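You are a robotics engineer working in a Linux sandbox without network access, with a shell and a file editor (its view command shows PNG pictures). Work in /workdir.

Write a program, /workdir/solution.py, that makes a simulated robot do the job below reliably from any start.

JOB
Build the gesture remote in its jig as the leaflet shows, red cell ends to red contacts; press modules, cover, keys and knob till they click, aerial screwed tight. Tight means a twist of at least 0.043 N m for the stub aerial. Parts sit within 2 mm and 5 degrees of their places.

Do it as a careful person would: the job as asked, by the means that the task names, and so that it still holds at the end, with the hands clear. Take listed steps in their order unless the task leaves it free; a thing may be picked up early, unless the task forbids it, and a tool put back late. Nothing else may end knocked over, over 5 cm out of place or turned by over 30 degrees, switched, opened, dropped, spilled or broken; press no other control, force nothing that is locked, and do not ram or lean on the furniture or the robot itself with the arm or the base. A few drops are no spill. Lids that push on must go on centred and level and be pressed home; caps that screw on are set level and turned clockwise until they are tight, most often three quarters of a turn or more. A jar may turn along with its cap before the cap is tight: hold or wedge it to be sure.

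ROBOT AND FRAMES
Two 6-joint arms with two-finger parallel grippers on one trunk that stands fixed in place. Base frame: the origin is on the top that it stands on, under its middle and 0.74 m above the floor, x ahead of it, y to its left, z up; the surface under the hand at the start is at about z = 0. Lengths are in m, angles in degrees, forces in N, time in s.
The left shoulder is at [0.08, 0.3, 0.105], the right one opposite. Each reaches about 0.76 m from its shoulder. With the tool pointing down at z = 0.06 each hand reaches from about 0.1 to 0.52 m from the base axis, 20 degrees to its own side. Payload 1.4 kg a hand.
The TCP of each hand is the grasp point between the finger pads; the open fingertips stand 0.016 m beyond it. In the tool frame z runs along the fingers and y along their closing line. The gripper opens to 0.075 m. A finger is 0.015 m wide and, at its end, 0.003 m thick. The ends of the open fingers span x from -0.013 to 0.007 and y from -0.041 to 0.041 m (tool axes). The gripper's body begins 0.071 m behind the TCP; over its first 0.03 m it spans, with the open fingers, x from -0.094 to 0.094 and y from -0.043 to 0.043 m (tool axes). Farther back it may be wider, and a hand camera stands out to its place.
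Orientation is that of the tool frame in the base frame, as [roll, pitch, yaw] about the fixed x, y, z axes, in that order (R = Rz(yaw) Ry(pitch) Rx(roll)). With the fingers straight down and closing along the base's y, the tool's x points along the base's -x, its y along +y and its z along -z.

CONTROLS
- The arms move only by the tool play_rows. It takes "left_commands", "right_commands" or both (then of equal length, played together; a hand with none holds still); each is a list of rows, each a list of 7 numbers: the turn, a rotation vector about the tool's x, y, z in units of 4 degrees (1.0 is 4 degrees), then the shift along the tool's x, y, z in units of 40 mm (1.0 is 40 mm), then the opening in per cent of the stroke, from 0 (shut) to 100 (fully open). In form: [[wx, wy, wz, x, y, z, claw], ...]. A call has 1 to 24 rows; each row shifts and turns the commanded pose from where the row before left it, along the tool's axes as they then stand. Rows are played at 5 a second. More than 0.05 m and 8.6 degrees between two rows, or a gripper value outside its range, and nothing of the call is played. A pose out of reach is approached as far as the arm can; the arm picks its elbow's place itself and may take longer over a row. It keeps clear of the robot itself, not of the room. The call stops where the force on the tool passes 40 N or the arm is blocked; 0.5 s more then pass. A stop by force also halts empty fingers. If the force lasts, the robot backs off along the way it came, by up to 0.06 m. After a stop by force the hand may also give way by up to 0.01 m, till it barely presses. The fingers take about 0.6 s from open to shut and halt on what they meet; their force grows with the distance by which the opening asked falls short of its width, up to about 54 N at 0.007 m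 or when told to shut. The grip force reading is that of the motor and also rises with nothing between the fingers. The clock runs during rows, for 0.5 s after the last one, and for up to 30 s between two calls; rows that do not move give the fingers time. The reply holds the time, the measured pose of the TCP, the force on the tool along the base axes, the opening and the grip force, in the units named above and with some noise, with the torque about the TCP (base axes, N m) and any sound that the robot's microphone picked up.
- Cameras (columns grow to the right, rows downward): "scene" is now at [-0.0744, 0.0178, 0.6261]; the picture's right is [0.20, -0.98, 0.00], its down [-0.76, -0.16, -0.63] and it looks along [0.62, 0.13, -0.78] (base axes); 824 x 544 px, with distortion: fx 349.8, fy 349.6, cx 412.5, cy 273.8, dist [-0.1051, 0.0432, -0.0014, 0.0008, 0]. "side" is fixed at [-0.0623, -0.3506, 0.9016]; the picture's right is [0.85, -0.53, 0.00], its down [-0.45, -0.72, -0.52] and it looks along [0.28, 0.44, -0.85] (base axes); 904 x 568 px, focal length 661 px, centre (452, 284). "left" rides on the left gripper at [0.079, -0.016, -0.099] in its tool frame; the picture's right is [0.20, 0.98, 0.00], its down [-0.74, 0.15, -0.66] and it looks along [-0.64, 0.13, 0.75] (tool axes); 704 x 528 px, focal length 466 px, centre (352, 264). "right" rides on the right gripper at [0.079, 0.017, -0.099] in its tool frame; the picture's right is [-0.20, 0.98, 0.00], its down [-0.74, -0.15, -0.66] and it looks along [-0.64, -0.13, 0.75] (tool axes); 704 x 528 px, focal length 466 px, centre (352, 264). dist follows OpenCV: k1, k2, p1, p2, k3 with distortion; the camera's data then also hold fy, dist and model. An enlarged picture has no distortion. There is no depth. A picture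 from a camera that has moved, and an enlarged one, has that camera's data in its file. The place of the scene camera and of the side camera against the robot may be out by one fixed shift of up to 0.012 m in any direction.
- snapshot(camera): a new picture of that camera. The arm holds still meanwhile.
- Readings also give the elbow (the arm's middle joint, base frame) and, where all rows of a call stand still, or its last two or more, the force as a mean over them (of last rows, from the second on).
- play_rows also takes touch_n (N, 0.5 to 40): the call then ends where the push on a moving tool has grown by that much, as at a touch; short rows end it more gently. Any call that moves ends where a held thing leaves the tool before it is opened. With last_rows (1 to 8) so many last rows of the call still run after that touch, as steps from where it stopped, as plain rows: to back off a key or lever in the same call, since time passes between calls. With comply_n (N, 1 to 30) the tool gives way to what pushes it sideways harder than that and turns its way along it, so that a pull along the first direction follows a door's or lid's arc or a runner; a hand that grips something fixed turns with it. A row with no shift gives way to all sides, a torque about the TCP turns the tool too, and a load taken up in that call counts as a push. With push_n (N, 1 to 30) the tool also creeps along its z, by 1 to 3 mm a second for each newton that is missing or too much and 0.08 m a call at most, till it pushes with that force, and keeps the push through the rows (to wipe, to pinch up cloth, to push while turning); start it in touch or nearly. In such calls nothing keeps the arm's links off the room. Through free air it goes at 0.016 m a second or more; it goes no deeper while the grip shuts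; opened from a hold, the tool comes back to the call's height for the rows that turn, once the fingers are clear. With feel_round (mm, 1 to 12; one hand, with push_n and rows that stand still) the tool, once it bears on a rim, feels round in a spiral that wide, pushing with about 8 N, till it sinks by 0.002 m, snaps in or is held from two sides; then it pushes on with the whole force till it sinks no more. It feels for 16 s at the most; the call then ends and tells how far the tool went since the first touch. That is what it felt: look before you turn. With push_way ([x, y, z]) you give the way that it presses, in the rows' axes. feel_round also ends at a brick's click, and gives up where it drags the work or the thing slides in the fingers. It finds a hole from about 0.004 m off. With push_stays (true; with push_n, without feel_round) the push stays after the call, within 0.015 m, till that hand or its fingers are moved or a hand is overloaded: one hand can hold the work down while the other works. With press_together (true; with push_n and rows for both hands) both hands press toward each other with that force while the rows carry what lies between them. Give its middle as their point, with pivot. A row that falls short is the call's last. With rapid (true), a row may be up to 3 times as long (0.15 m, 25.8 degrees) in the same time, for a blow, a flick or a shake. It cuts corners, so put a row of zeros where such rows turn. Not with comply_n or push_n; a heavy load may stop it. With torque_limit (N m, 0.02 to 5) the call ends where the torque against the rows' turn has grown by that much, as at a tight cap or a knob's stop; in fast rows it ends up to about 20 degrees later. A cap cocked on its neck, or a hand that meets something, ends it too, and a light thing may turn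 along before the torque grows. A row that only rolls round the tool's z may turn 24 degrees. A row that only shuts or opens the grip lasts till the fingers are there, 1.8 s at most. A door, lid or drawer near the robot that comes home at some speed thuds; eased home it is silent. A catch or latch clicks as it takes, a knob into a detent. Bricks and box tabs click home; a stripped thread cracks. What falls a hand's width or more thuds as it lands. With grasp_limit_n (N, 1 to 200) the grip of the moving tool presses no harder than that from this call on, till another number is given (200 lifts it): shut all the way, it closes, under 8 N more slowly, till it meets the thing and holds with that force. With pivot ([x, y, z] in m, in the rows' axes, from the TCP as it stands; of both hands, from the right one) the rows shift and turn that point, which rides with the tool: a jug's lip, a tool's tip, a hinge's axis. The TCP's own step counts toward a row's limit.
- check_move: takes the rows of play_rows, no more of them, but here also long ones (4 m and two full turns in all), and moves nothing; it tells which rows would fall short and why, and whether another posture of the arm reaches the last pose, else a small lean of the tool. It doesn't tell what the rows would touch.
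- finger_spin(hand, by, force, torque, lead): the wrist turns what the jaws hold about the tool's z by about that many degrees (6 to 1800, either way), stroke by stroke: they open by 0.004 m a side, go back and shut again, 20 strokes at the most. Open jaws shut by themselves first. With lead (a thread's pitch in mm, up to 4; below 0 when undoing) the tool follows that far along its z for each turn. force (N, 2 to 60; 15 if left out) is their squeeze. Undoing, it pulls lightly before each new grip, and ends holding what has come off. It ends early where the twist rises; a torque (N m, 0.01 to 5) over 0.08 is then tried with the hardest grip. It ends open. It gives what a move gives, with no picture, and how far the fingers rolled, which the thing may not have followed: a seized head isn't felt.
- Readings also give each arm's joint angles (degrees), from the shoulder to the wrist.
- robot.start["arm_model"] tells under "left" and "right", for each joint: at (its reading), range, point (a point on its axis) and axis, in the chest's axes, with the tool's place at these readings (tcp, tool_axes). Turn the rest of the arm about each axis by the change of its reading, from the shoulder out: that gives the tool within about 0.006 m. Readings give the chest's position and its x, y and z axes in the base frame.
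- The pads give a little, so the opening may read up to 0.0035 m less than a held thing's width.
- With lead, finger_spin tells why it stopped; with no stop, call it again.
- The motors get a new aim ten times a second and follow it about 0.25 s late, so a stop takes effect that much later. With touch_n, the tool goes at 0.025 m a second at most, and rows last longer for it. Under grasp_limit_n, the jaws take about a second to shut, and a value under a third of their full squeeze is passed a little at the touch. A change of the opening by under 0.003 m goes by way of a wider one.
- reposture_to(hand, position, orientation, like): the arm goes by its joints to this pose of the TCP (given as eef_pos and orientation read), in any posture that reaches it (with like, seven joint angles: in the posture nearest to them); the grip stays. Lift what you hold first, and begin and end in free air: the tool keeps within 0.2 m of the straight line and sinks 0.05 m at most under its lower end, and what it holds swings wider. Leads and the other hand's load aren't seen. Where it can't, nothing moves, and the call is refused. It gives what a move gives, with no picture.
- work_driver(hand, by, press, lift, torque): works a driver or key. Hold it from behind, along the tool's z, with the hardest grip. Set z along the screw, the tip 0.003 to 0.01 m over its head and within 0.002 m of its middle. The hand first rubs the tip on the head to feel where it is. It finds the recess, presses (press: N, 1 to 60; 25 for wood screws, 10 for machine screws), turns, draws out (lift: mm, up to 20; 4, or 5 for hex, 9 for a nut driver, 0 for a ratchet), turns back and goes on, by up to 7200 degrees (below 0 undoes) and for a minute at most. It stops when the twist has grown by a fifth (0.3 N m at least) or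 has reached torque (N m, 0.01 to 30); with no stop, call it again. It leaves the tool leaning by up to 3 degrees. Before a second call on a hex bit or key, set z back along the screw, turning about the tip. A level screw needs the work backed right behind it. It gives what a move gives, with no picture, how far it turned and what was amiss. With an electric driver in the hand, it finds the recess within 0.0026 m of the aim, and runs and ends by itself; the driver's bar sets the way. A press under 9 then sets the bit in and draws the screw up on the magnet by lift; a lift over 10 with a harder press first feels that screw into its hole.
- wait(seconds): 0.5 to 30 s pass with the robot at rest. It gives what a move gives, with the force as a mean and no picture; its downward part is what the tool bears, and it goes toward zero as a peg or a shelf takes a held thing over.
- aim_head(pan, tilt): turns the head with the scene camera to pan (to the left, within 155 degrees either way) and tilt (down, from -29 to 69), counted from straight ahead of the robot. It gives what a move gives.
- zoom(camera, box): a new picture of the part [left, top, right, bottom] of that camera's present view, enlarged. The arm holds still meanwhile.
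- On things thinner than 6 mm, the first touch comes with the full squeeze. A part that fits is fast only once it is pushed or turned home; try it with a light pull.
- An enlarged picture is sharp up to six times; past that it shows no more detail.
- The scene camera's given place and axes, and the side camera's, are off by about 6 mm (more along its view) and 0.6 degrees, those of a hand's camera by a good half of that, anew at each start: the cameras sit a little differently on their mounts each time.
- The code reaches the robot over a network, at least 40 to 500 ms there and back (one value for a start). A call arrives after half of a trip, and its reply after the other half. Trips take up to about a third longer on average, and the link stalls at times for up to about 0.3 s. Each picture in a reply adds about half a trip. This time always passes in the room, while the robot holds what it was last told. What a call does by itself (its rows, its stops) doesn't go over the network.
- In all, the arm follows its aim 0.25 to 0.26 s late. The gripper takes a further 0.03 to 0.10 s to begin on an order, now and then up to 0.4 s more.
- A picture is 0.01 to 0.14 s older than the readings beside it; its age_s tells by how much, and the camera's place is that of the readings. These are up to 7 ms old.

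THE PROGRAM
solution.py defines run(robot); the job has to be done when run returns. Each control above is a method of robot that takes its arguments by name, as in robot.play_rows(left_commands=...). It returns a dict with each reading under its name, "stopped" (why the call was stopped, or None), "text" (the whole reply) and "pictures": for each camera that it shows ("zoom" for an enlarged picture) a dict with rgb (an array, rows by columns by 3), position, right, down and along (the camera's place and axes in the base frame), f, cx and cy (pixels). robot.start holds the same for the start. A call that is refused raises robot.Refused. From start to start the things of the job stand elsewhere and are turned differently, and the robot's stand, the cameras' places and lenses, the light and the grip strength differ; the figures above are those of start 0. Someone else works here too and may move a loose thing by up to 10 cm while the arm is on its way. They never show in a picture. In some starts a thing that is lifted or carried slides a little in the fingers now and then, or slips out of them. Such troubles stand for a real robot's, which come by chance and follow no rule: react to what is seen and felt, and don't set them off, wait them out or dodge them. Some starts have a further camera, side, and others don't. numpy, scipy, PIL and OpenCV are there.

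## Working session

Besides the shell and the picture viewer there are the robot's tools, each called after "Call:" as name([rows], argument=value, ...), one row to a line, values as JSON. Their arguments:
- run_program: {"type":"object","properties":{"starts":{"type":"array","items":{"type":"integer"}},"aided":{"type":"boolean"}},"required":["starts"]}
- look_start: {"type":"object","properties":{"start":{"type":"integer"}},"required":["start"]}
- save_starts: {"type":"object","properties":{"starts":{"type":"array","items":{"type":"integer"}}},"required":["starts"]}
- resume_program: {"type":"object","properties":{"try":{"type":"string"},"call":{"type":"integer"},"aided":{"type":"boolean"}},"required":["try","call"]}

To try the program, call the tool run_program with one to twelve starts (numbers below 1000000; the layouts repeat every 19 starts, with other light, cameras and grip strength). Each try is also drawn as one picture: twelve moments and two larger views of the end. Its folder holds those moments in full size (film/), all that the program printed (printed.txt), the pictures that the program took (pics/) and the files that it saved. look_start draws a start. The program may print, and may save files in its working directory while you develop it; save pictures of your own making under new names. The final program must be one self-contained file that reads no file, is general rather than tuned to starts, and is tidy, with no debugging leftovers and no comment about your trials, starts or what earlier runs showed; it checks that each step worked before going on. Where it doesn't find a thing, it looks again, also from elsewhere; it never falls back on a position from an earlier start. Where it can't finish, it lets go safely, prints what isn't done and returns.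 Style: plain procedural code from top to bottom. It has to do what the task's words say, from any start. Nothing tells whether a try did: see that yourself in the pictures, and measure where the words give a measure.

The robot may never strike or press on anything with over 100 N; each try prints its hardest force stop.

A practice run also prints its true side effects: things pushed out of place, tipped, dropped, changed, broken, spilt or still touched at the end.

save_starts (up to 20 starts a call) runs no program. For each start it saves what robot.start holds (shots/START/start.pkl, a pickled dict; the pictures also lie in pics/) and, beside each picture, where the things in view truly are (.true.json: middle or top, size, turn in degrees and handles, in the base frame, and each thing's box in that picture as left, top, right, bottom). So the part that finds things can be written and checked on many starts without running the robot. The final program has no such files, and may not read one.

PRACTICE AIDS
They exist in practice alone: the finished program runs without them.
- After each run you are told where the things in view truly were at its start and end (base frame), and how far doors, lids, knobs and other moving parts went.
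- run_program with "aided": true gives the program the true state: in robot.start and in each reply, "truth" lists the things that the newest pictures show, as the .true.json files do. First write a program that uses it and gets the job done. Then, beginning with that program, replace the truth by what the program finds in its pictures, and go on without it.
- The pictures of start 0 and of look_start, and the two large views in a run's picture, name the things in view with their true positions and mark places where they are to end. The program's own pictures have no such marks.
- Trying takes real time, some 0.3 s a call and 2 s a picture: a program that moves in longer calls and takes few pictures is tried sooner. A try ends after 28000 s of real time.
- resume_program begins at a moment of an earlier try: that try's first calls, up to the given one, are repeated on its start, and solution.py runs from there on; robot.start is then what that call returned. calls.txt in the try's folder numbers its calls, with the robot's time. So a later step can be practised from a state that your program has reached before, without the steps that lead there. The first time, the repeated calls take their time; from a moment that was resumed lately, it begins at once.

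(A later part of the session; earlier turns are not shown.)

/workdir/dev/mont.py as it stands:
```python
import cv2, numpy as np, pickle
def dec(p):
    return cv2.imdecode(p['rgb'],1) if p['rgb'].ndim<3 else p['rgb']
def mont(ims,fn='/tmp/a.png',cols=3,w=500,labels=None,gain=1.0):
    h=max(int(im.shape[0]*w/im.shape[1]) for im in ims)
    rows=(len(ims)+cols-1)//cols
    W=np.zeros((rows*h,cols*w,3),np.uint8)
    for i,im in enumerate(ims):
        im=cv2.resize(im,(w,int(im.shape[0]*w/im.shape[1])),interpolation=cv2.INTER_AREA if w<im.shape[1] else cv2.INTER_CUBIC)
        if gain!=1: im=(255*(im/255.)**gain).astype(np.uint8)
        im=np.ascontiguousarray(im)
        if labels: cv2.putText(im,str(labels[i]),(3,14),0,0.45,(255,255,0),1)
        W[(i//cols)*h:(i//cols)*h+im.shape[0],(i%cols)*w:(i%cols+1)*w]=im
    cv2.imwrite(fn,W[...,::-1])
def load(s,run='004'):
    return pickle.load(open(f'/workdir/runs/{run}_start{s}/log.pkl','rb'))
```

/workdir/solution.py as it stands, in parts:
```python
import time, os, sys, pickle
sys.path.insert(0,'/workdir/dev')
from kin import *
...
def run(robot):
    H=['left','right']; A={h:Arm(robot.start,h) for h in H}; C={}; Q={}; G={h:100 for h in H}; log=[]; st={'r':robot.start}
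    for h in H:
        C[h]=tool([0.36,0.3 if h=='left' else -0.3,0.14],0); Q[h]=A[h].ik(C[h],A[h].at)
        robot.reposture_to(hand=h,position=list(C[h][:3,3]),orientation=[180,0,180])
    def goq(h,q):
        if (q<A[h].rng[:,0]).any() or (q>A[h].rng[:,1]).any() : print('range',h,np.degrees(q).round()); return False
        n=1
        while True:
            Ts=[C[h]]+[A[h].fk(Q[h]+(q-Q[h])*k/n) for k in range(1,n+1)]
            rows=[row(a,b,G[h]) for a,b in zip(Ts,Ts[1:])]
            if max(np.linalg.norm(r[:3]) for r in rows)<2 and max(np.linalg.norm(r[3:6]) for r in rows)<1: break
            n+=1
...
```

View /tmp/a.png

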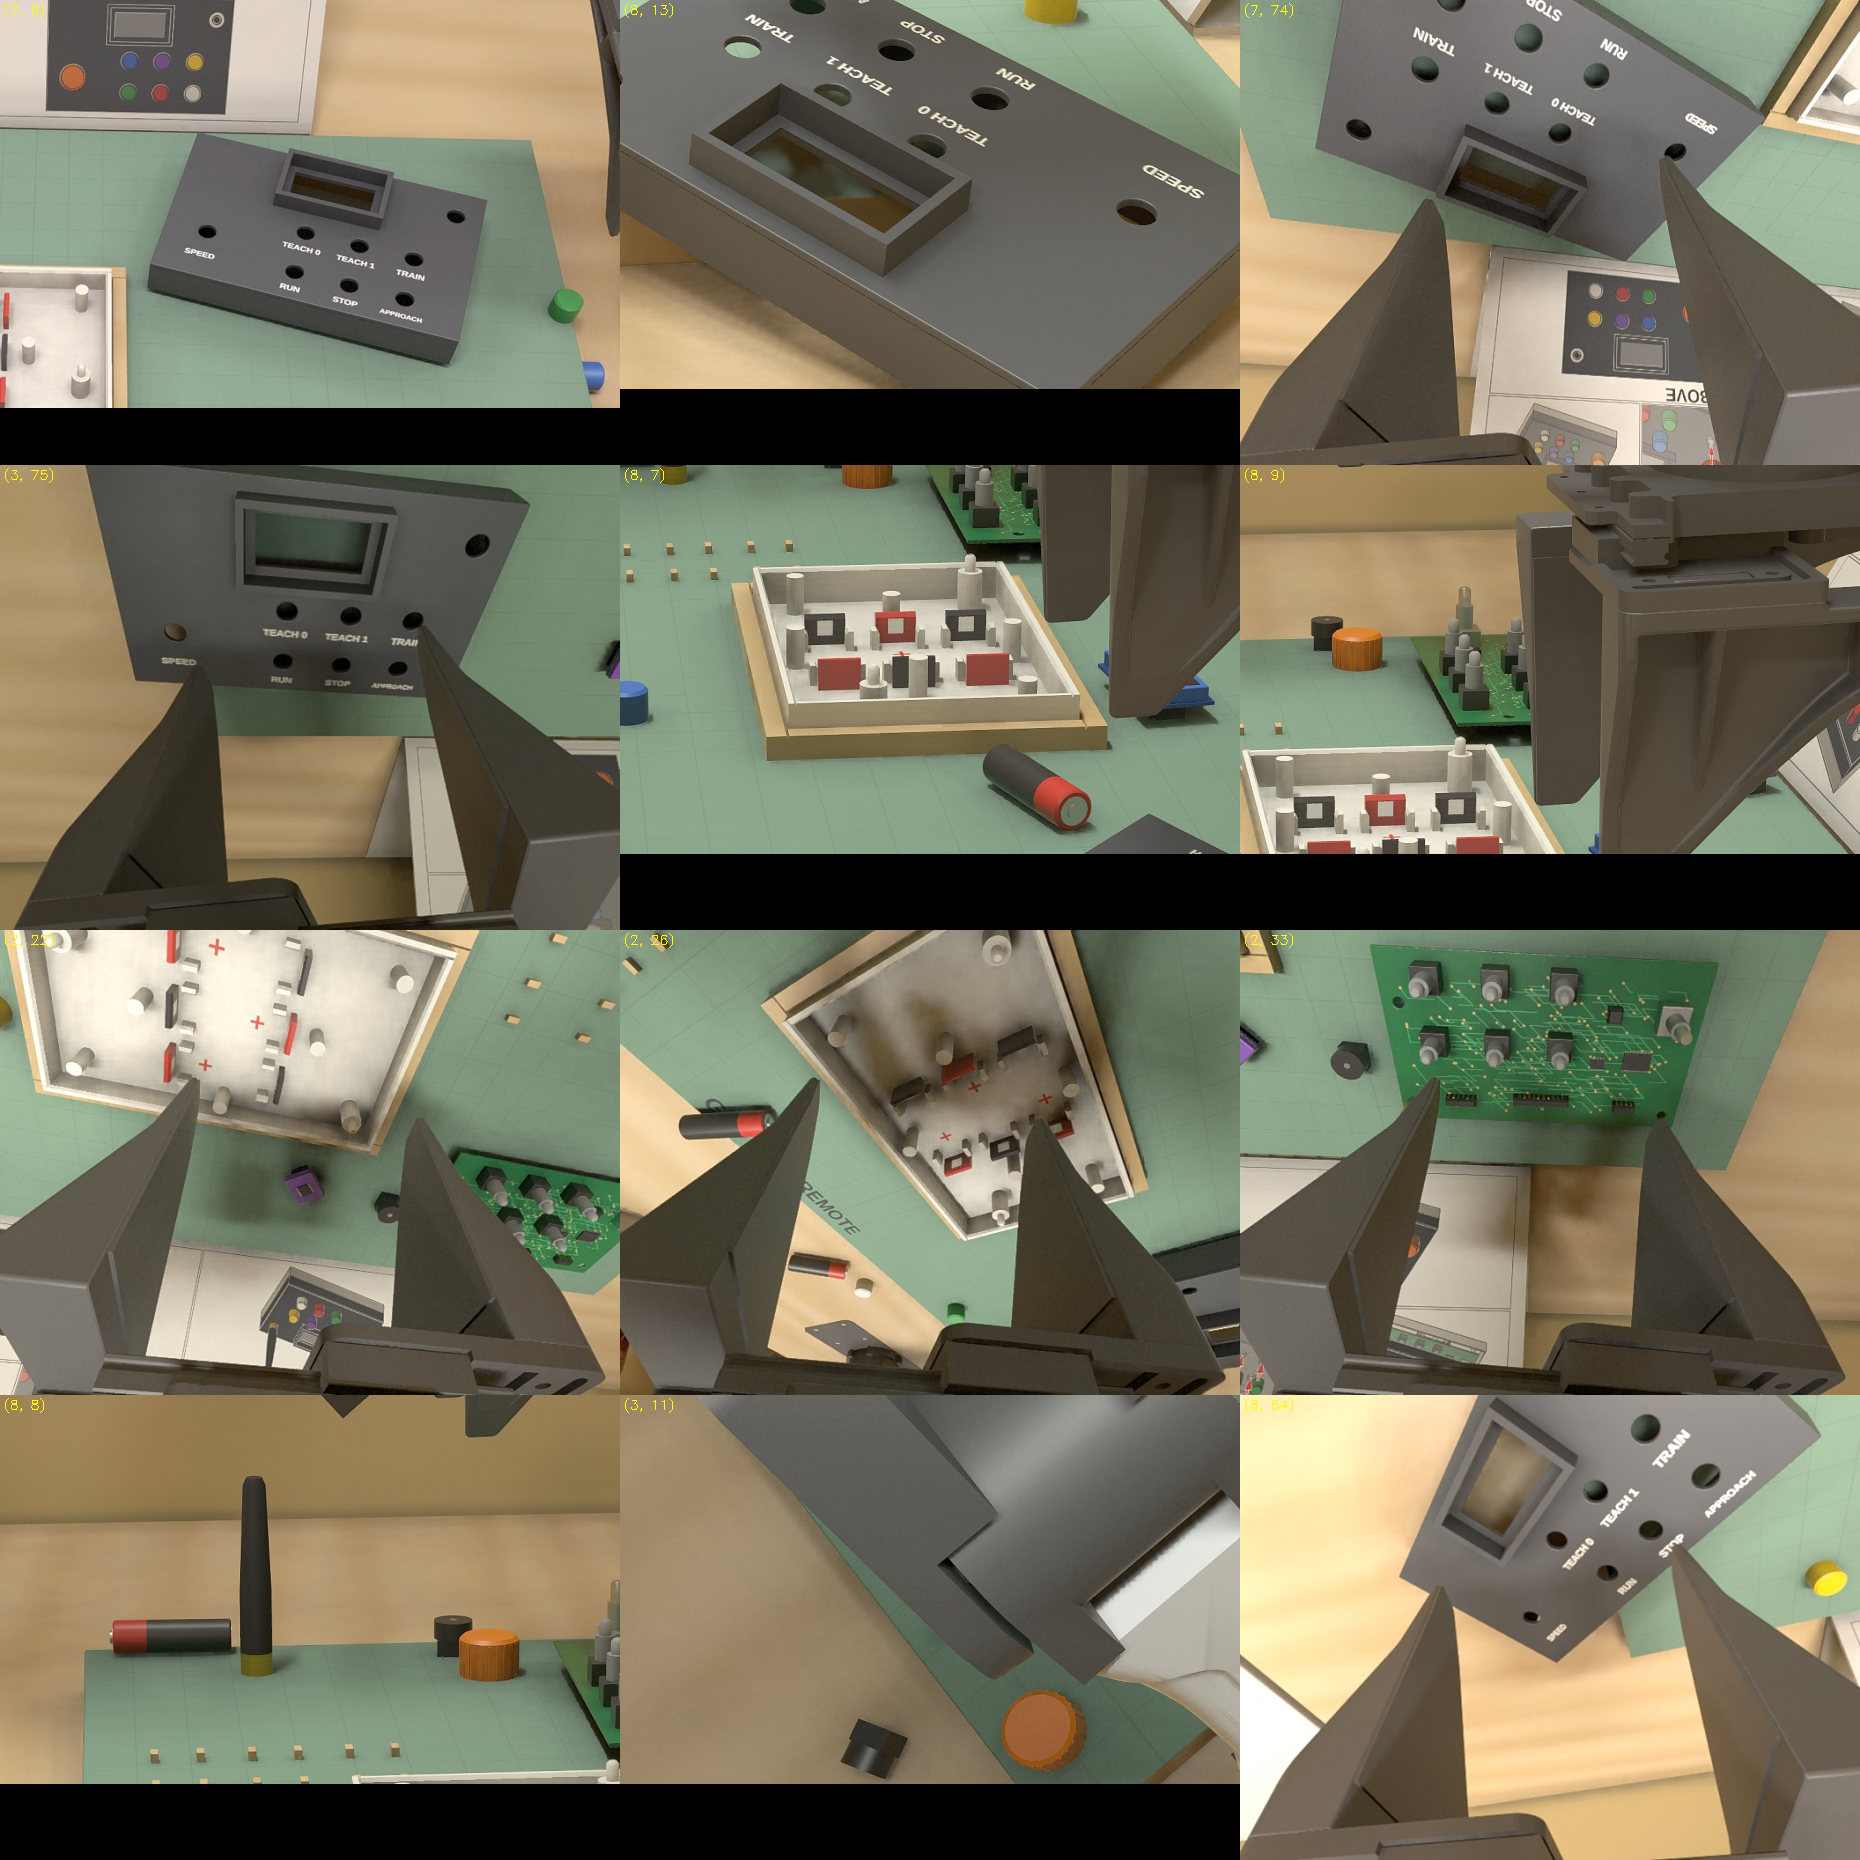

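```bash
mkdir -p /workdir/src; cd /workdir
cat > src/10_geometry.py <<'EOF'
# ---------------------------------------------------------------- poses

MM = 0.001
UP = np.array([0.0, 0.0, 1.0])


def unit(v):
    return v / (np.linalg.norm(v, axis=-1, keepdims=True) + 1e-12)


def rotation(vector):
    return cv2.Rodrigues(np.asarray(vector, float).reshape(3, 1))[0]


def rotation_vector(R):
    return Rotation.from_matrix(R).as_rotvec()


def turn(axis, degrees):
    return rotation(unit(np.asarray(axis, float)) * np.radians(degrees))


def turn_between(a, b):
    """The shortest turn that takes direction a to direction b."""
    axis = np.cross(a, b)
    if np.linalg.norm(axis) < 1e-9:
        axis = np.cross(a, [0.31, 0.77, 0.56])
    return turn(axis, angle_between(a, b))


def angle_between(a, b):
    return float(np.degrees(np.arccos(np.clip(unit(np.asarray(a, float)) @ unit(np.asarray(b, float)), -1, 1))))


def pose(position=(0, 0, 0), R=np.eye(3)):
    T = np.eye(4)
    T[:3, :3] = R
    T[:3, 3] = position
    return T


def inverse(T):
    return pose(-T[:3, :3].T @ T[:3, 3], T[:3, :3].T)


def carry(T, points):
    return np.asarray(points) @ T[:3, :3].T + T[:3, 3]


def shifted(T, shift):
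    return pose(T[:3, 3] + shift, T[:3, :3])


def nudged(T, step, about=None):
    """T shifted by step[:3] and turned by step[3:] about a point, both in the outer frame's axes."""
    about = T[:3, 3] if about is None else about
    R = rotation(step[3:])
    return pose(about + R @ (T[:3, 3] - about) + step[:3], R @ T[:3, :3])


def difference(A, B):
    """The step that takes pose B to pose A."""
    return np.r_[A[:3, 3] - B[:3, 3], rotation_vector(A[:3, :3] @ B[:3, :3].T)]


def heading(direction):
    return float(np.degrees(np.arctan2(direction[1], direction[0])))


# ---------------------------------------------------------------- shapes, built from convex solids given in mm

def box(colour, x, y, z0, z1, wide, deep):
    ring = np.array([[-1, -1], [1, -1], [1, 1], [-1, 1]]) * [wide / 2, deep / 2] + [x, y]
    return colour, np.c_[ring, [z0] * 4], np.c_[ring, [z1] * 4]


def cone(colour, x, y, z0, z1, across, across_top=None, sides=16):
    a = (np.arange(sides) + 0.5) * 2 * np.pi / sides
    ring = np.c_[np.cos(a), np.sin(a)] / (1 + np.cos(np.pi / sides))
    return (colour, np.c_[ring * across + [x, y], [z0] * sides],
            np.c_[ring * (across_top or across) + [x, y], [z1] * sides])


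def walls(colour, x, y, z0, z1, wide, deep, thick):
    return ([box(colour, x, y + s * (deep - thick) / 2, z0, z1, wide, thick) for s in (-1, 1)]
            + [box(colour, x + s * (wide - thick) / 2, y, z0, z1, thick, deep - 2 * thick) for s in (-1, 1)])


def make_shape(solids):
    """Corners, face planes and edges of a list of solids."""
    corners, planes, edges, faces, owner, first, rings = [], [], [], [], [], [], []
    for index, (_, low, high) in enumerate(solids):
        n, c0, f0 = len(low), len(corners), len(planes)
        points = np.vstack([low, high]) * MM
        i, j = np.arange(n), (np.arange(n) + 1) % n
        normals = np.vstack([np.cross(points[j] - points[i] + points[n + j] - points[n + i], points[n + i] - points[i]),
                             np.cross(points[1] - points[0], points[2] - points[1]),
                             np.cross(points[n + 1] - points[n], points[n + 2] - points[n + 1])])
        anchors = np.vstack([points[:n], points[0], points[n]])
        normals = unit(normals * 1e6)
        normals *= np.sign(np.sum(normals * (anchors - points.mean(0)), 1))[:, None]
        corners += list(points)
        planes += list(np.c_[normals, np.sum(normals * anchors, 1)])
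        edges += list(c0 + np.r_[np.c_[i, j], np.c_[n + i, n + j], np.c_[j, n + j]])
        faces += list(f0 + np.r_[np.c_[i, [n] * n], np.c_[i, [n + 1] * n], np.c_[i, j]])
        owner += [index] * (n + 2)
        first.append(f0)
        rings.append(slice(c0, c0 + 2 * n))
    corners = np.array(corners)
    return {'corners': corners, 'planes': np.array(planes), 'edges': np.array(edges), 'faces': np.array(faces),
            'owner': np.array(owner), 'first': np.array(first), 'rings': rings, 'colours': [s[0] for s in solids],
            'low': corners.min(0), 'high': corners.max(0)}


def cast_rays(shape, T, origin, directions):
    """Distance at which each ray first meets the shape (inf if never), and the face that it meets."""
    planes, first = shape['planes'].astype(np.float32), shape['first']
    slope = planes[:, :3] @ (directions @ T[:3, :3]).T.astype(np.float32)
    slope[np.abs(slope) < 1e-9] = 1e-9
    reach = (planes[:, 3] - planes[:, :3] @ carry(inverse(T), origin).astype(np.float32))[:, None] / slope
    entering = np.where(slope < 0, reach, -np.inf)
    leaving = np.where(slope > 0, reach, np.inf)
    distance, face = np.full(len(directions), np.inf), np.zeros(len(directions), int)
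    for a, b in zip(first, np.r_[first[1:], len(planes)]):
        near = entering[a:b].max(0)
        hit = (near < leaving[a:b].min(0)) & (near > 0) & (near < distance)
        distance[hit] = near[hit]
        face[hit] = a + entering[a:b, hit].argmax(0)
    return distance, face


def clearance(shape, T, points):
    """About how far each point lies outside the shape; negative inside it."""
    heights = shape['planes'][:, :3] @ carry(inverse(T), points).T - shape['planes'][:, 3:]
    return np.maximum.reduceat(heights, shape['first'], axis=0).min(0)
EOF
cat > dev/rect.py <<'EOF'
import sys; sys.path.insert(0,'/workdir/dev')
from mont import *
def camT(p):
    T=np.eye(4); T[:3,0]=p['right'];T[:3,1]=p['down'];T[:3,2]=p['along'];T[:3,3]=p['position']; return T
def back(p,uv,z):
    T=camT(p); d=T[:3,:3]@[(uv[0]-p['cx'])/p['f'],(uv[1]-p['cy'])/p['f'],1]; return T[:3,3]+d*(z-T[2,3])/d[2]
def rect(p,c,yaw,half,ppm=5,gain=0.7):
    T=camT(p); u=np.arange(-half[0],half[0],1/ppm); v=-np.arange(-half[1],half[1],1/ppm)
    U,V=np.meshgrid(u,v); a=np.radians(yaw)
    P=np.stack([c[0]+(U*np.cos(a)-V*np.sin(a))/1e3,c[1]+(U*np.sin(a)+V*np.cos(a))/1e3,0*U+c[2]],-1)
    X=(P-T[:3,3])@T[:3,:3]
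    im=cv2.remap(dec(p),(p['f']*X[...,0]/X[...,2]+p['cx']-.5).astype('f4'),(p['f']*X[...,1]/X[...,2]+p['cy']-.5).astype('f4'),cv2.INTER_CUBIC)
    im=(255*(im/255.)**gain).astype(np.uint8); o=im.copy()
    for x in range(-200,200,10):
        cv2.line(o,(int((x+half[0])*ppm),0),(int((x+half[0])*ppm),9999),(0,255,255),1); cv2.line(o,(0,int((half[1]-x)*ppm)),(9999,int((half[1]-x)*ppm)),(0,255,255),1)
    im=cv2.addWeighted(im,.7,o,.3,0)
    for x in range(-200,200,20):
        cv2.putText(im,str(x),(int((x+half[0])*ppm),10),0,.4,(255,255,0)); cv2.putText(im,str(x),(0,int((half[1]-x)*ppm)),0,.4,(255,255,0))
    return im
EOF
cd dev; python3 -c "
from rect import *
D={s:load(s)['log'] for s in (7,8)}
import json
from PIL import Image
def P(n):
    p=json.load(open(f'../runs/002_start8/pics/{n}_zoom.json')); p['rgb']=np.array(Image.open(f'../runs/002_start8/pics/{n}_zoom.png').convert('RGB')); return p
b=P('006'); cs=np.array([back(b,uv,0.0296) for uv in [(133,149),(724,149),(683,420),(48,420)]]); print(cs,cs.mean(0))
off=cs.mean(0)-[0.44,0.225,0.0296]
t=P('005'); ct=np.array([back(t,uv,0.036) for uv in [(134,102),(694,102),(714,387),(106,387)]]); print(ct-off,ct.mean(0)-off)
c=D[7][6]['pic']; cc=np.array([back(c,np.array(uv)*824/620,0.044) for uv in [(198,133),(487,200),(457,343),(150,267)]]); print(cc,np.linalg.norm(cc-np.roll(cc,1,0),axis=1))
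mont([rect(b,cs.mean(0),-90,(95,60),4.5),rect(t,ct.mean(0),-90,(95,60),4.5),rect(c,cc.mean(0),np.degrees(np.arctan2(*(cc[2]-cc[3])[1::-1])),(95,60),4.5),dec(D[8][7]['pic'])],cols=2,w=855)
print(D[8][7]['pic']['position'],D[8][7]['pic']['along'],D[8][7]['pic']['f'])
"
```

```text
[[0.47459468 0.29313147 0.0296    ]
 [0.47336573 0.14506501 0.0296    ]
 [0.38712996 0.14629733 0.0296    ]
 [0.38837013 0.29571604 0.0296    ]] [0.43086513 0.22005246 0.0296    ]
[[ 0.40185439  0.09705898  0.036     ]
 [ 0.40047557 -0.06906391  0.036     ]
 [ 0.30034114 -0.06847931  0.036     ]
 [ 0.30172536  0.09829342  0.036     ]] [0.35109911 0.01445229 0.036     ]
[[ 0.47488293 -0.08082238  0.044     ]
 [ 0.42834264 -0.23921037  0.044     ]
 [ 0.33028432 -0.20911838  0.044     ]
 [ 0.37629658 -0.05122618  0.044     ]] [0.102933   0.16508408 0.10257174 0.16445995]
[ 0.2145 -0.9436  0.3546] [ 0.0892  0.9562 -0.279 ] 3887.7
```

View /tmp/a.png

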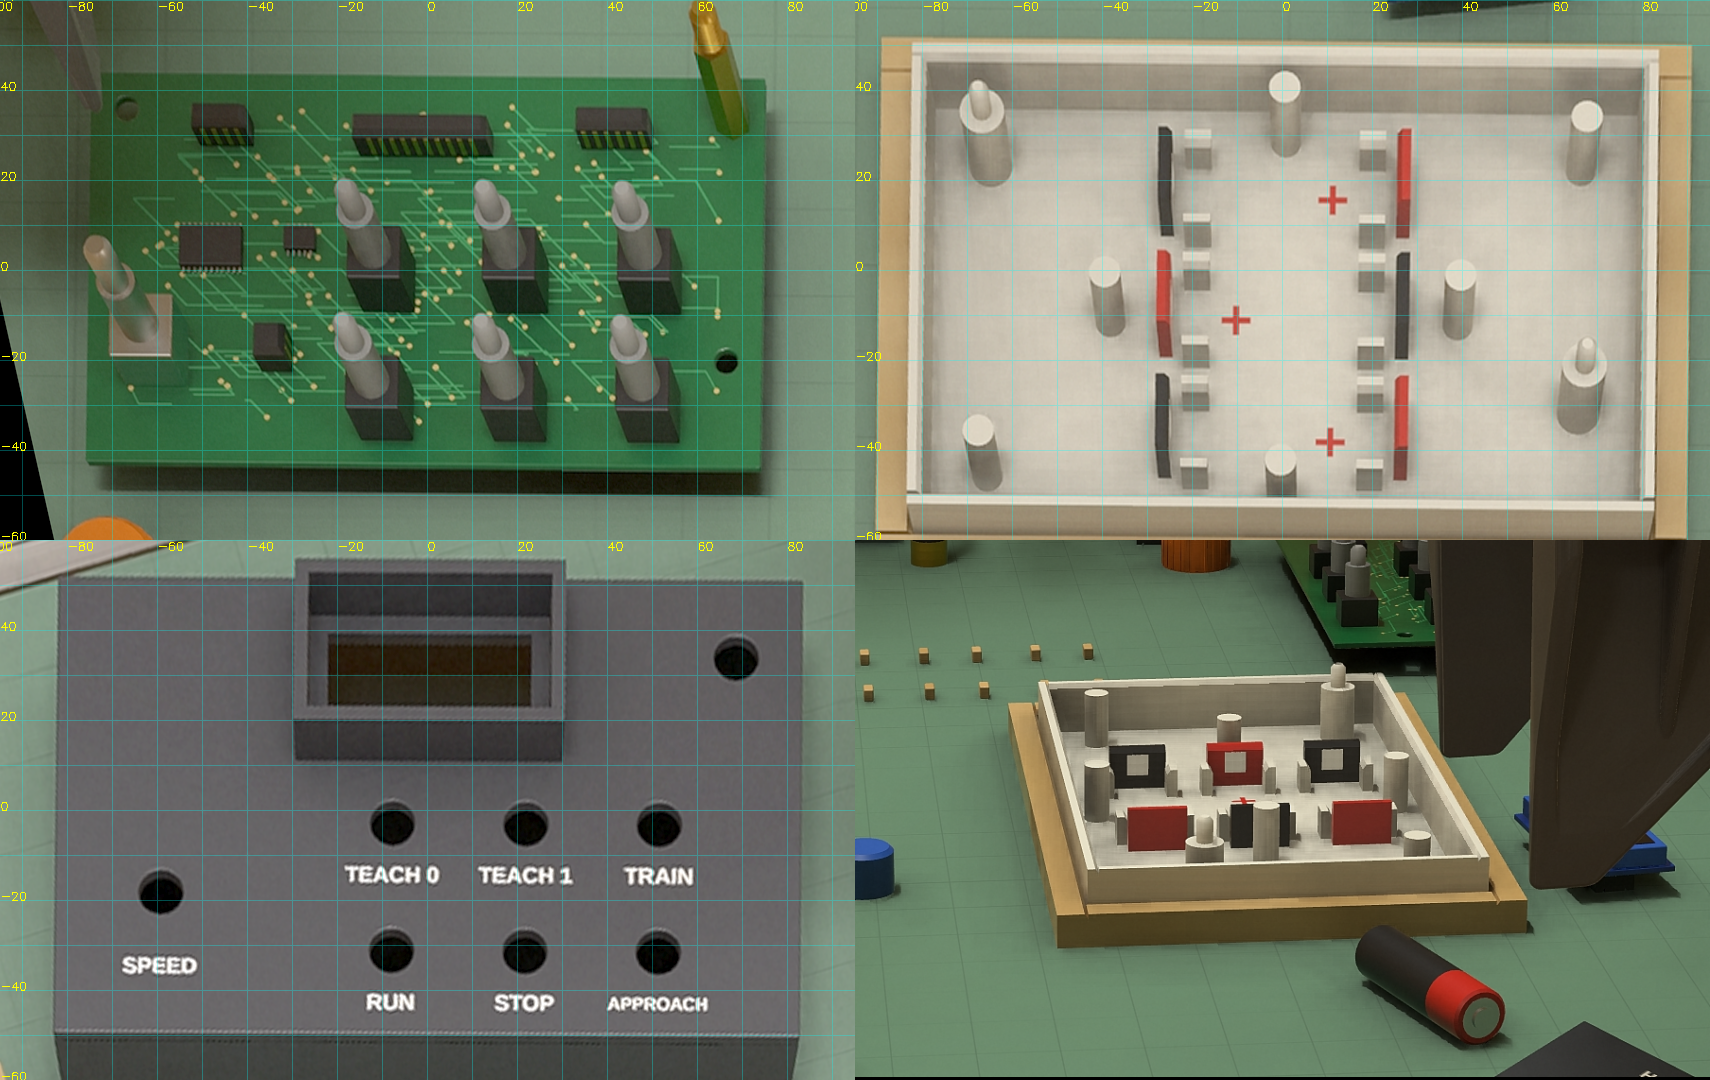

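```bash
cd /workdir; cat > src/30_edges.py <<'EOF'
# ---------------------------------------------------------------- pictures, and fitting shapes to their edges

def make_view(picture, gain=(1.0, 1.0, 1.0)):
    """A picture with its camera's pose, free of distortion and colour cast."""
    rgb, f, cx, cy = picture['rgb'], picture['f'], picture['cx'] - 0.5, picture['cy'] - 0.5
    if picture.get('dist') is not None:
        lens = np.array([[f, 0, cx], [0, picture.get('fy', f), cy], [0, 0, 1]])
        rgb = cv2.undistort(rgb, lens, np.array(picture['dist'], float), None, np.array([[f, 0, cx], [0, f, cy], [0, 0, 1]]))
    axes = Rotation.from_matrix(np.c_[picture['right'], picture['down'], picture['along']]).as_matrix()
    return {'T': pose(picture['position'], axes), 'f': f, 'centre': np.array([cx, cy]), 'raw': rgb,
            'gain': np.array(gain, np.float32), 'size': np.array(rgb.shape[1::-1])}


def smooth_image(view, blur=0.7):
    return cv2.GaussianBlur(view['raw'].astype(np.float32), (0, 0), blur) * view['gain']


def project(view, points):
    local = carry(inverse(view['T']), points)
    return local[..., :2] / np.maximum(local[..., 2:], 1e-3) * view['f'] + view['centre']


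def rays(view, pixels):
    flat = (np.asarray(pixels, float) - view['centre']) / view['f']
    return unit(np.concatenate([flat, np.ones_like(flat[..., :1])], -1)) @ view['T'][:3, :3].T


def at_height(view, pixel, z):
    way, origin = rays(view, pixel), view['T'][:3, 3]
    return origin + way * ((z - origin[2]) / way[..., 2:])


def in_picture(view, pixels, margin=0):
    return np.all((pixels >= margin) & (pixels <= view['size'] - 1 - margin), -1)


def sample(image, pixels):
    flat = pixels.reshape(len(pixels), -1, 2).astype(np.float32)
    values = cv2.remap(image, flat, None, cv2.INTER_LINEAR, borderMode=cv2.BORDER_REPLICATE)
    return values.reshape(pixels.shape[:-1] + image.shape[2:])


def look_along(view, things, pixels):
    """What the things, given as (shape, pose), should show at the pixels: distance, which thing, face normal, colour."""
    origin, ways = view['T'][:3, 3], rays(view, pixels)
    distance, which = np.full(len(ways), np.inf), np.full(len(ways), -1)
    normal, colour = np.zeros((len(ways), 3)), np.full((len(ways), 3), np.nan)
    for index, (shape, T) in enumerate(things):
        middle = carry(T, (shape['low'] + shape['high']) / 2) - origin
        aside = np.linalg.norm(np.cross(ways, middle), axis=1)
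        near = np.flatnonzero(aside < np.linalg.norm(shape['high'] - shape['low']) / 2)
        if len(near):
            found, face = cast_rays(shape, T, origin, ways[near])
            nearer = found < distance[near]
            hit, face = near[nearer], face[nearer]
            distance[hit], which[hit] = found[nearer], index
            normal[hit] = shape['planes'][face, :3] @ T[:3, :3].T
            colour[hit] = np.array([COLOURS[name] for name in shape['colours']], float)[shape['owner'][face]]
    return distance, which, normal, colour * (0.76 + 0.24 * normal[:, 2:])


def visible_edges(view, shape, T, others=(), count=500):
    """Points on the edges of a shape that the view should show, with the colours to expect on both sides."""
    front = shape['planes'][:, :3] @ carry(inverse(T), view['T'][:3, 3]) > shape['planes'][:, 3]
    a, b = shape['faces'].T
    sharp = np.sum(shape['planes'][a, :3] * shape['planes'][b, :3], 1) < 0.8
    edges = shape['edges'][(front[a] != front[b]) | (front[a] & front[b] & sharp)]
    corners = carry(T, shape['corners'])
    ahead = (corners - view['T'][:3, 3]) @ view['T'][:3, 2] > 0.02
    edges = edges[ahead[edges].all(1)]
    if not len(edges):
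        return None
    pixels = project(view, corners)
    spans = pixels[edges[:, 1]] - pixels[edges[:, 0]]
    lengths = np.linalg.norm(spans, axis=1) + 1e-9
    ends = np.cumsum(lengths)
    stations = np.arange(1.0, ends[-1], max(2.5, ends[-1] / 20000))
    on = np.searchsorted(ends, stations)
    share = (1 - (ends[on] - stations) / lengths[on])[:, None]
    points = corners[edges[on, 0]] * (1 - share) + corners[edges[on, 1]] * share
    at = project(view, points)
    keep = np.flatnonzero(in_picture(view, at, 4))
    if len(keep) < 4:
        return None
    keep = keep[np.linspace(0, len(keep) - 1, min(len(keep), 2 * count)).astype(int)]
    on, share, points, at = on[keep], share[keep], points[keep], at[keep]
    across = unit(spans[on][:, ::-1] * [1, -1])
    seen = look_along(view, [(shape, T)] + list(others), np.r_[at - 0.6 * across, at + 0.6 * across])
    distance, which, normal, colour = [np.stack(np.split(x, 2)) for x in seen]
    depth = np.linalg.norm(points - view['T'][:3, 3], axis=1)
    slack = 0.0004 + 3 * depth / view['f']
    shown = ((which == 0) & (np.abs(distance - depth) < slack)).any(0) & (distance > depth - 2 * slack).all(0)
    tints = np.log(colour + DARKNESS)
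    step = tints[1] - tints[0]
    plain = ~(np.linalg.norm(step, axis=1) > 0.35)
    distinct = ~plain | (np.sum(normal[0] * normal[1], 1) < 0.8) | ~(np.abs(distance[0] - np.minimum(distance[1], 9)) < 6 * slack)
    keep = shown & distinct
    if keep.sum() < 4:
        return None
    return {'points': carry(inverse(T), points[keep]), 'across': across[keep], 'plain': plain[keep],
            'before': colour[0, keep], 'after': colour[1, keep], 'edge': edges[on[keep]], 'share': share[keep]}


def hue_part(tints):
    return tints - tints.mean(-1, keepdims=True)


def edge_evidence(image, edges, pixels, reach):
    """For offsets across each edge: how steeply the picture changes there, and how well its two sides suit the edge."""
    across = edges['across'][:, None]
    offsets = np.arange(-reach - 3, reach + 4)[None, :, None]
    line = pixels[:, None] + offsets * across
    along = across[..., ::-1] * [1, -1]
    profile = (sample(image, line - along) + sample(image, line) + sample(image, line + along)) / 3
    change = profile[:, 4:-2] - profile[:, 2:-4]
    plain = edges['plain'][:, None]
    expected = unit(np.nan_to_num(edges['after'] - edges['before']))[:, None]
    steep = np.where(plain, np.linalg.norm(change, axis=2), np.sum(change * expected, 2))
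    tints = np.log(profile + DARKNESS)
    before, after = tints[:, 1:-5], tints[:, 5:-1]
    strength = np.linalg.norm(tints[:, 4:-2] - tints[:, 2:-4], axis=2)
    misfit = 0
    for got, want in ((before, edges['before']), (after, edges['after'])):
        want = hue_part(np.log(want + DARKNESS))[:, None]
        off = np.linalg.norm(hue_part(got) - want, axis=2) / (0.22 + 0.35 * np.linalg.norm(want, axis=2))
        misfit = misfit + np.nan_to_num(off) ** 2
    quality = strength ** 2 / (strength ** 2 + 0.12 ** 2) * (steep > 0) / (1 + misfit ** 2) * np.where(plain, 0.6, 1.0)
    return steep, quality


def edge_peaks(image, edges, pixels, reach):
    """The three likeliest offsets of each edge in the picture, in pixels, and their qualities."""
    steep, quality = edge_evidence(image, edges, pixels, reach + 1)
    left, mid, right = steep[:, :-2], steep[:, 1:-1], steep[:, 2:]
    peak = (mid > left) & (mid >= right)
    offset = np.arange(-reach, reach + 1) + np.clip(0.5 * (left - right) / np.minimum(left - 2 * mid + right, -1e-6), -0.5, 0.5)
    quality = quality[:, 1:-1] * peak * np.sqrt(np.clip(mid / (mid.max(1, keepdims=True) + 1e-6), 0, 1))
    best = np.argsort(-quality, axis=1)[:, :3]
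    return np.take_along_axis(offset, best, 1), np.take_along_axis(quality, best, 1)


def pixel_slopes(view, points, about):
    """How the pixels of the points move when these shift, and turn about a point."""
    local = carry(inverse(view['T']), points)
    slopes = np.zeros((len(points), 2, 3))
    slopes[:, 0, 0] = slopes[:, 1, 1] = 1
    slopes[:, :, 2] = -local[:, :2] / local[:, 2:]
    slopes = slopes * (view['f'] / local[:, 2])[:, None, None] @ view['T'][:3, :3].T
    return np.concatenate([slopes, np.cross((points - about)[:, None], slopes)], 2)


def coarse_align(view, shape, T, others, reach, twists=(0.0,)):
    """The pose of the shape, swung round the camera and about its upright, whose edges best meet the picture's."""
    edges = visible_edges(view, shape, T, others, 300)
    if edges is None:
        return T
    stride = max(1, int(round(reach / 14)))
    tints = np.log(smooth_image(view, 0.5 + 0.6 * stride) + DARKNESS)
    expected = unit(np.nan_to_num(np.log((edges['after'] + DARKNESS) / (edges['before'] + DARKNESS))))[:, None]
    steps = np.arange(-reach, reach + 1, stride)
    shifts = np.stack(np.meshgrid(steps, steps), -1).reshape(-1, 2)
    best = (-np.inf, T)
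    for twist in twists:
        trial = nudged(T, np.r_[0, 0, 0, T[:3, 2] * np.radians(twist)])
        pixels = project(view, carry(trial, edges['points']))
        spots, across = pixels[:, None] + shifts, edges['across'][:, None] * stride
        change = sample(tints, spots + across) - sample(tints, spots - across)
        gain = np.where(edges['plain'][:, None], 0.3 * np.linalg.norm(change, axis=2), np.sum(change * expected, 2))
        score = np.tanh(gain / 0.3).sum(0)
        if score.max() > best[0]:
            middle = pixels.mean(0)
            swing = turn_between(rays(view, middle), rays(view, middle + shifts[score.argmax()]))
            best = (score.max(), nudged(trial, np.r_[0, 0, 0, rotation_vector(swing)], view['T'][:3, 3]))
    return best[1]


def spread(shift, angle):
    """The weights of a guess at a pose that may be off by so many mm and degrees, along and about x, y and z."""
    return np.diag(np.r_[np.ones(3) * shift * MM, np.radians(np.ones(3) * angle)] ** -2.0)


def fit_edges(views, shape, T, others=(), guess=None, weights=None, reaches=(10, 5, 3), count=400):
    """Move a shape till its edges lie on those in the views.

    Gives the pose, the share of the expected edges that were met, and the weights of the result.
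    """
    guess = T if guess is None else guess
    weights = spread(30, 30) if weights is None else weights
    images = [smooth_image(view) for view in views]
    share, total = 0.0, weights
    for reach in reaches:
        found = []
        for view, image in zip(views, images):
            edges = visible_edges(view, shape, T, list(others) + view.get('in front', []), count)
            if edges is not None:
                pixels = project(view, carry(T, edges['points']))
                found.append((view, edges, pixels) + edge_peaks(image, edges, pixels, reach))
        if not found:
            return T, 0.0, weights
        for width in np.linspace(0.7, 0.35, 4) * reach:
            total, pull, met, wanted = weights.copy(), weights @ difference(guess, T), 0.0, 0.0
            for view, edges, pixels, offsets, qualities in found:
                points = carry(T, edges['points'])
                gaps = offsets - np.sum((project(view, points) - pixels) * edges['across'], 1)[:, None]
                votes = qualities * np.exp(-0.5 * (gaps / width) ** 2)
                pick = votes.argmax(1)[:, None]
                gap, vote = np.take_along_axis(gaps, pick, 1)[:, 0], np.take_along_axis(votes, pick, 1)[:, 0]
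                slopes = np.einsum('ni,nij->nj', edges['across'], pixel_slopes(view, points, T[:3, 3]))
                trust = vote * min(1.0, 60 / len(vote)) / max(0.8, 0.5 * width) ** 2 * view.get('trust', 1.0)
                total += slopes.T @ (slopes * trust[:, None])
                pull += slopes.T @ (gap * trust)
                met += vote.sum()
                wanted += np.where(edges['plain'], 0.6, 1.0).sum()
            T = nudged(T, np.linalg.solve(total, pull))
            share = met / wanted
    return T, share, total
EOF
cat > dev/core.py <<'EOF'
import sys,os; sys.path.insert(0,'/workdir/dev')
import numpy as np, cv2, pickle, json, time, glob
from scipy.spatial.transform import Rotation
from mont import *
np.set_printoptions(precision=2,suppress=True,linewidth=200)
for _f in sorted(glob.glob('/workdir/src/*.py')):
    exec(compile(open(_f).read(),_f,'exec'))
def V(l,gain=(1,1,1)):
    p=dict(l['pic']); p['rgb']=dec(p); return make_view(p,gain)
def overlay(view,things,others=(),k=1,crop=None,gain=0.75,col=(0,255,255)):
    im=np.clip(view['raw']*view['gain'],0,255); im=(255*(im/255.)**gain).astype(np.uint8)
    im=cv2.resize(im,None,fx=k,fy=k,interpolation=cv2.INTER_CUBIC); allp=[]
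    for i,(sh,T) in enumerate(things):
        e=visible_edges(view,sh,T,list(others)+[t for j,t in enumerate(things) if j!=i]+view.get('in front',[]),1500)
        if e is None: continue
        P=(project(view,carry(T,e['points']))+.5)*k-.5; allp.append(P)
        for p,pl in zip(P,e['plain']): 
            x,y=np.round(p).astype(int); im[y:y+1+(k>2),x:x+1+(k>2)]=(255,0,255) if pl else col
    if crop and allp:
        P=np.vstack(allp); c=(P.min(0)+P.max(0))/2; h=max(np.ptp(P,axis=0))/2*crop
        im=cv2.getRectSubPix(im,(int(2*h),int(2*h)),tuple(map(float,c)))
    return im
EOF
cat > src/05_colours.py <<'EOF'
DARKNESS = 14.0
COLOURS = {
    'mat': (95, 135, 115), 'wood': (200, 160, 118), 'rim': (130, 95, 55), 'jig': (190, 160, 105),
    'tray': (200, 198, 195), 'black': (32, 32, 34), 'red': (185, 40, 40), 'board': (20, 100, 55),
    'grey': (150, 150, 150), 'brass': (170, 130, 40), 'cover': (58, 60, 66), 'hole': (12, 14, 14), 'finger': (45, 43, 42),
    'orange': (215, 100, 25), 'yellow': (220, 175, 35), 'green': (40, 140, 60), 'blue': (40, 85, 185),
    'purple': (115, 55, 165), 'white': (215, 212, 205), 'steel': (175, 175, 175), 'any': (np.nan,) * 3,
}
EOF
cat > dev/models.py <<'EOF'
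from core import *
P0=dict(tw=168,td=104,th=20,tt=3,fl=2.5,jw=186,jd=122,jh=8,jt=8,ph=22,pd=7,px=68,py=36,pmx=40,pmy=41,qd=10,qy=-20,pind=4,pinh=28,
 cx=27.5,cy=27,ch=15,ct=3,cw=16,kx=20,ky=9.5,kh=10,kw=6,kt=3,plx=11,
 bt=1.6,k0=-8,kp=30,ky0=-3,ky1=-31.5,sw=12,sh=9,sd=8,s2=20,s3d=4.4,s3=26,nx=-60,ny=-18,nw=14,nh=8,nd=8,n2=20,n3d=5,n3=29,ax=68,ay=34,ad=8,a2=22,a3d=5.5,a3=28,
 hy=31,hh=6,hd=5,h1x=-44,h1w=12,h2w=30,h3x=42,h3w=16,h3y=32,h1y=32,bzx=-33,bzy=-19,bzw=6,c1x=-48,c1y=4,c1w=14,c1d=9,c2x=-28,c2y=6,c2w=7,c2d=5,ch1=3,hole=5.5,
 vh=26,vw=60,vd=36,vt=3,vy=31,vhole=10,vwx=46,vwy=24,vpl=2.5)
def tray(p):
    g=type('G',(),p)
    s=[box('tray',0,0,0,g.fl,g.tw-2*g.tt,g.td-2*g.tt)]+walls('tray',0,0,0,g.th,g.tw,g.td,g.tt)+walls('jig',0,0,0,g.jh,g.jw,g.jd,g.jt)
    s+=[cone('tray',x,y,g.fl,g.ph,g.pd,sides=12) for x,y in [(g.px,g.py),(-g.px,-g.py),(g.pmx,0),(-g.pmx,0),(0,g.pmy),(0,-g.pmy)]]
    for x,y in [(-g.px,g.py),(g.px,g.qy)]: s+=[cone('tray',x,y,g.fl,g.ph,g.qd,sides=12),cone('tray',x,y,g.ph,g.pinh,g.pind,sides=12)]
    for i,e in ((1,1),(0,-1),(-1,1)):
        for k in (1,-1):
            s+=[box('red' if k==e else 'black',k*g.cx,i*g.cy,g.fl,g.ch,g.ct,g.cw)]+[box('tray',k*g.kx,i*g.cy+j*g.ky,g.fl,g.kh,g.kw,g.kt) for j in (1,-1)]
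        s+=[box('red',e*g.plx,i*g.cy,g.fl,g.fl+.1,6.4,1.2),box('red',e*g.plx,i*g.cy,g.fl,g.fl+.1,1.2,6.4)]
    return s
def board(p):
    g=type('G',(),p)
    s=[box('board',0,0,0,g.bt,152,88)]+[cone('any',x,y,g.bt,g.bt+.05,g.hole,sides=12) for x,y in [(-g.px,g.py),(g.px,g.qy)]]
    for i in range(3):
        for y in (g.ky0,g.ky1):
            x=g.k0+i*g.kp; s+=[box('black',x,y,g.bt,g.sh,g.sw,g.sw),cone('grey',x,y,g.sh,g.s2,g.sd,sides=12),cone('grey',x,y,g.s2,g.s3,g.s3d,sides=12)]
    s+=[box('any',g.nx,g.ny,g.bt,g.nh,g.nw,g.nw),cone('any',g.nx,g.ny,g.nh,g.n2,g.nd,sides=12),cone('any',g.nx,g.ny,g.n2,g.n3,g.n3d,sides=12)]
    s+=[cone('any',g.ax,g.ay,g.bt,g.a2,g.ad,sides=12),cone('brass',g.ax,g.ay,g.a2,g.a3,g.a3d,sides=12)]
    s+=[box('black',g.h1x,g.h1y,g.bt,g.hh,g.h1w,g.hd),box('black',0,g.hy,g.bt,g.hh,g.h2w,g.hd),box('black',g.h3x,g.h3y,g.bt,g.hh,g.h3w,g.hd),box('black',g.bzx,g.bzy,g.bt,g.hh,g.bzw,g.bzw)]
    s+=[box('black',g.c1x,g.c1y,g.bt,g.ch1,g.c1w,g.c1d),box('black',g.c2x,g.c2y,g.bt,g.ch1,g.c2w,g.c2d)]
    return s
def cover(p):
    g=type('G',(),p)
    s=[box('cover',0,0,0,g.vh,168,104)]+walls('cover',0,g.vy,g.vh,36,g.vw,g.vd,g.vt)
    s+=[cone('any',x,y,g.vh,g.vh+.05,g.vhole) for x,y in [(g.k0+i*g.kp,y) for i in range(3) for y in (g.ky0,g.ky1)]+[(g.nx,g.ny),(g.ax,g.ay)]]
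    s+=[box('any',0,g.vy,g.vh,g.vh+.05,g.vwx,g.vwy)]
    return s
GROUND=make_shape([box('wood',0,0,-30,0,3000,3000)])
MAT=make_shape([box('mat',0,0,-18,0,660,320)])
def yawpose(c,yaw): return pose(c,turn(UP,yaw))
def jig_of(truth):
    b=[t for t in truth if t['name']=='main board'][0]['centre']
    if abs(b[0]-0.315)<0.01: return yawpose([0.35,0.01,0.018],-90)
    return yawpose([b[0]-0.09,b[1]-0.215,0.018],-90)
EOF
cd dev; cat > t1.py <<'EOF'
from models import *
ims=[]
D=load(8); L=D['log']; J=jig_of(D['start']['truth']); sh=make_shape(tray(P0))
for i in (0,7,20,23,50,53):
    v=V(L[i],(0.92,1,1.2)); t=time.time(); oth=[(MAT,J),(GROUND,np.eye(4))]
    T=coarse_align(v,sh,J,oth,70,(-5,0,5)); t1=time.time()
    T,s,_=fit_edges([v],sh,T,oth,reaches=(14,8,5,3)); print(i,s,difference(T,J)*[1e3,1e3,1e3,57.3,57.3,57.3],t1-t,time.time()-t1)
    ims.append(overlay(v,[(sh,T)]))
mont(ims,cols=2,w=800)
EOF
python3 t1.py
```

```text
0 0.42479019144485897 [ -3.96  -0.33 -10.84  -0.13   0.9   -0.65] 0.11253499984741211 0.04639935493469238
7 0.29976123923550374 [-9.14  7.96  4.78 -1.13 -0.04 -0.13] 0.090087890625 0.0471796989440918
20 0.33703230751607616 [-4.93  5.56 -0.2  -1.15  1.95 -2.71] 0.09093666076660156 0.04547548294067383
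23 0.2993905150555273 [-1.63  2.06 -2.45 -0.84  2.14 -3.02] 0.09205508232116699 0.04514145851135254
50 0.37645657594196125 [-0.33 -3.63 -0.99 -0.52  2.94 -2.21] 0.09525442123413086 0.04461026191711426
53 0.3315242568218324 [ -0.66 -11.35   0.61  -0.8    2.73  -1.62] 0.09489274024963379 0.04696249961853027
```

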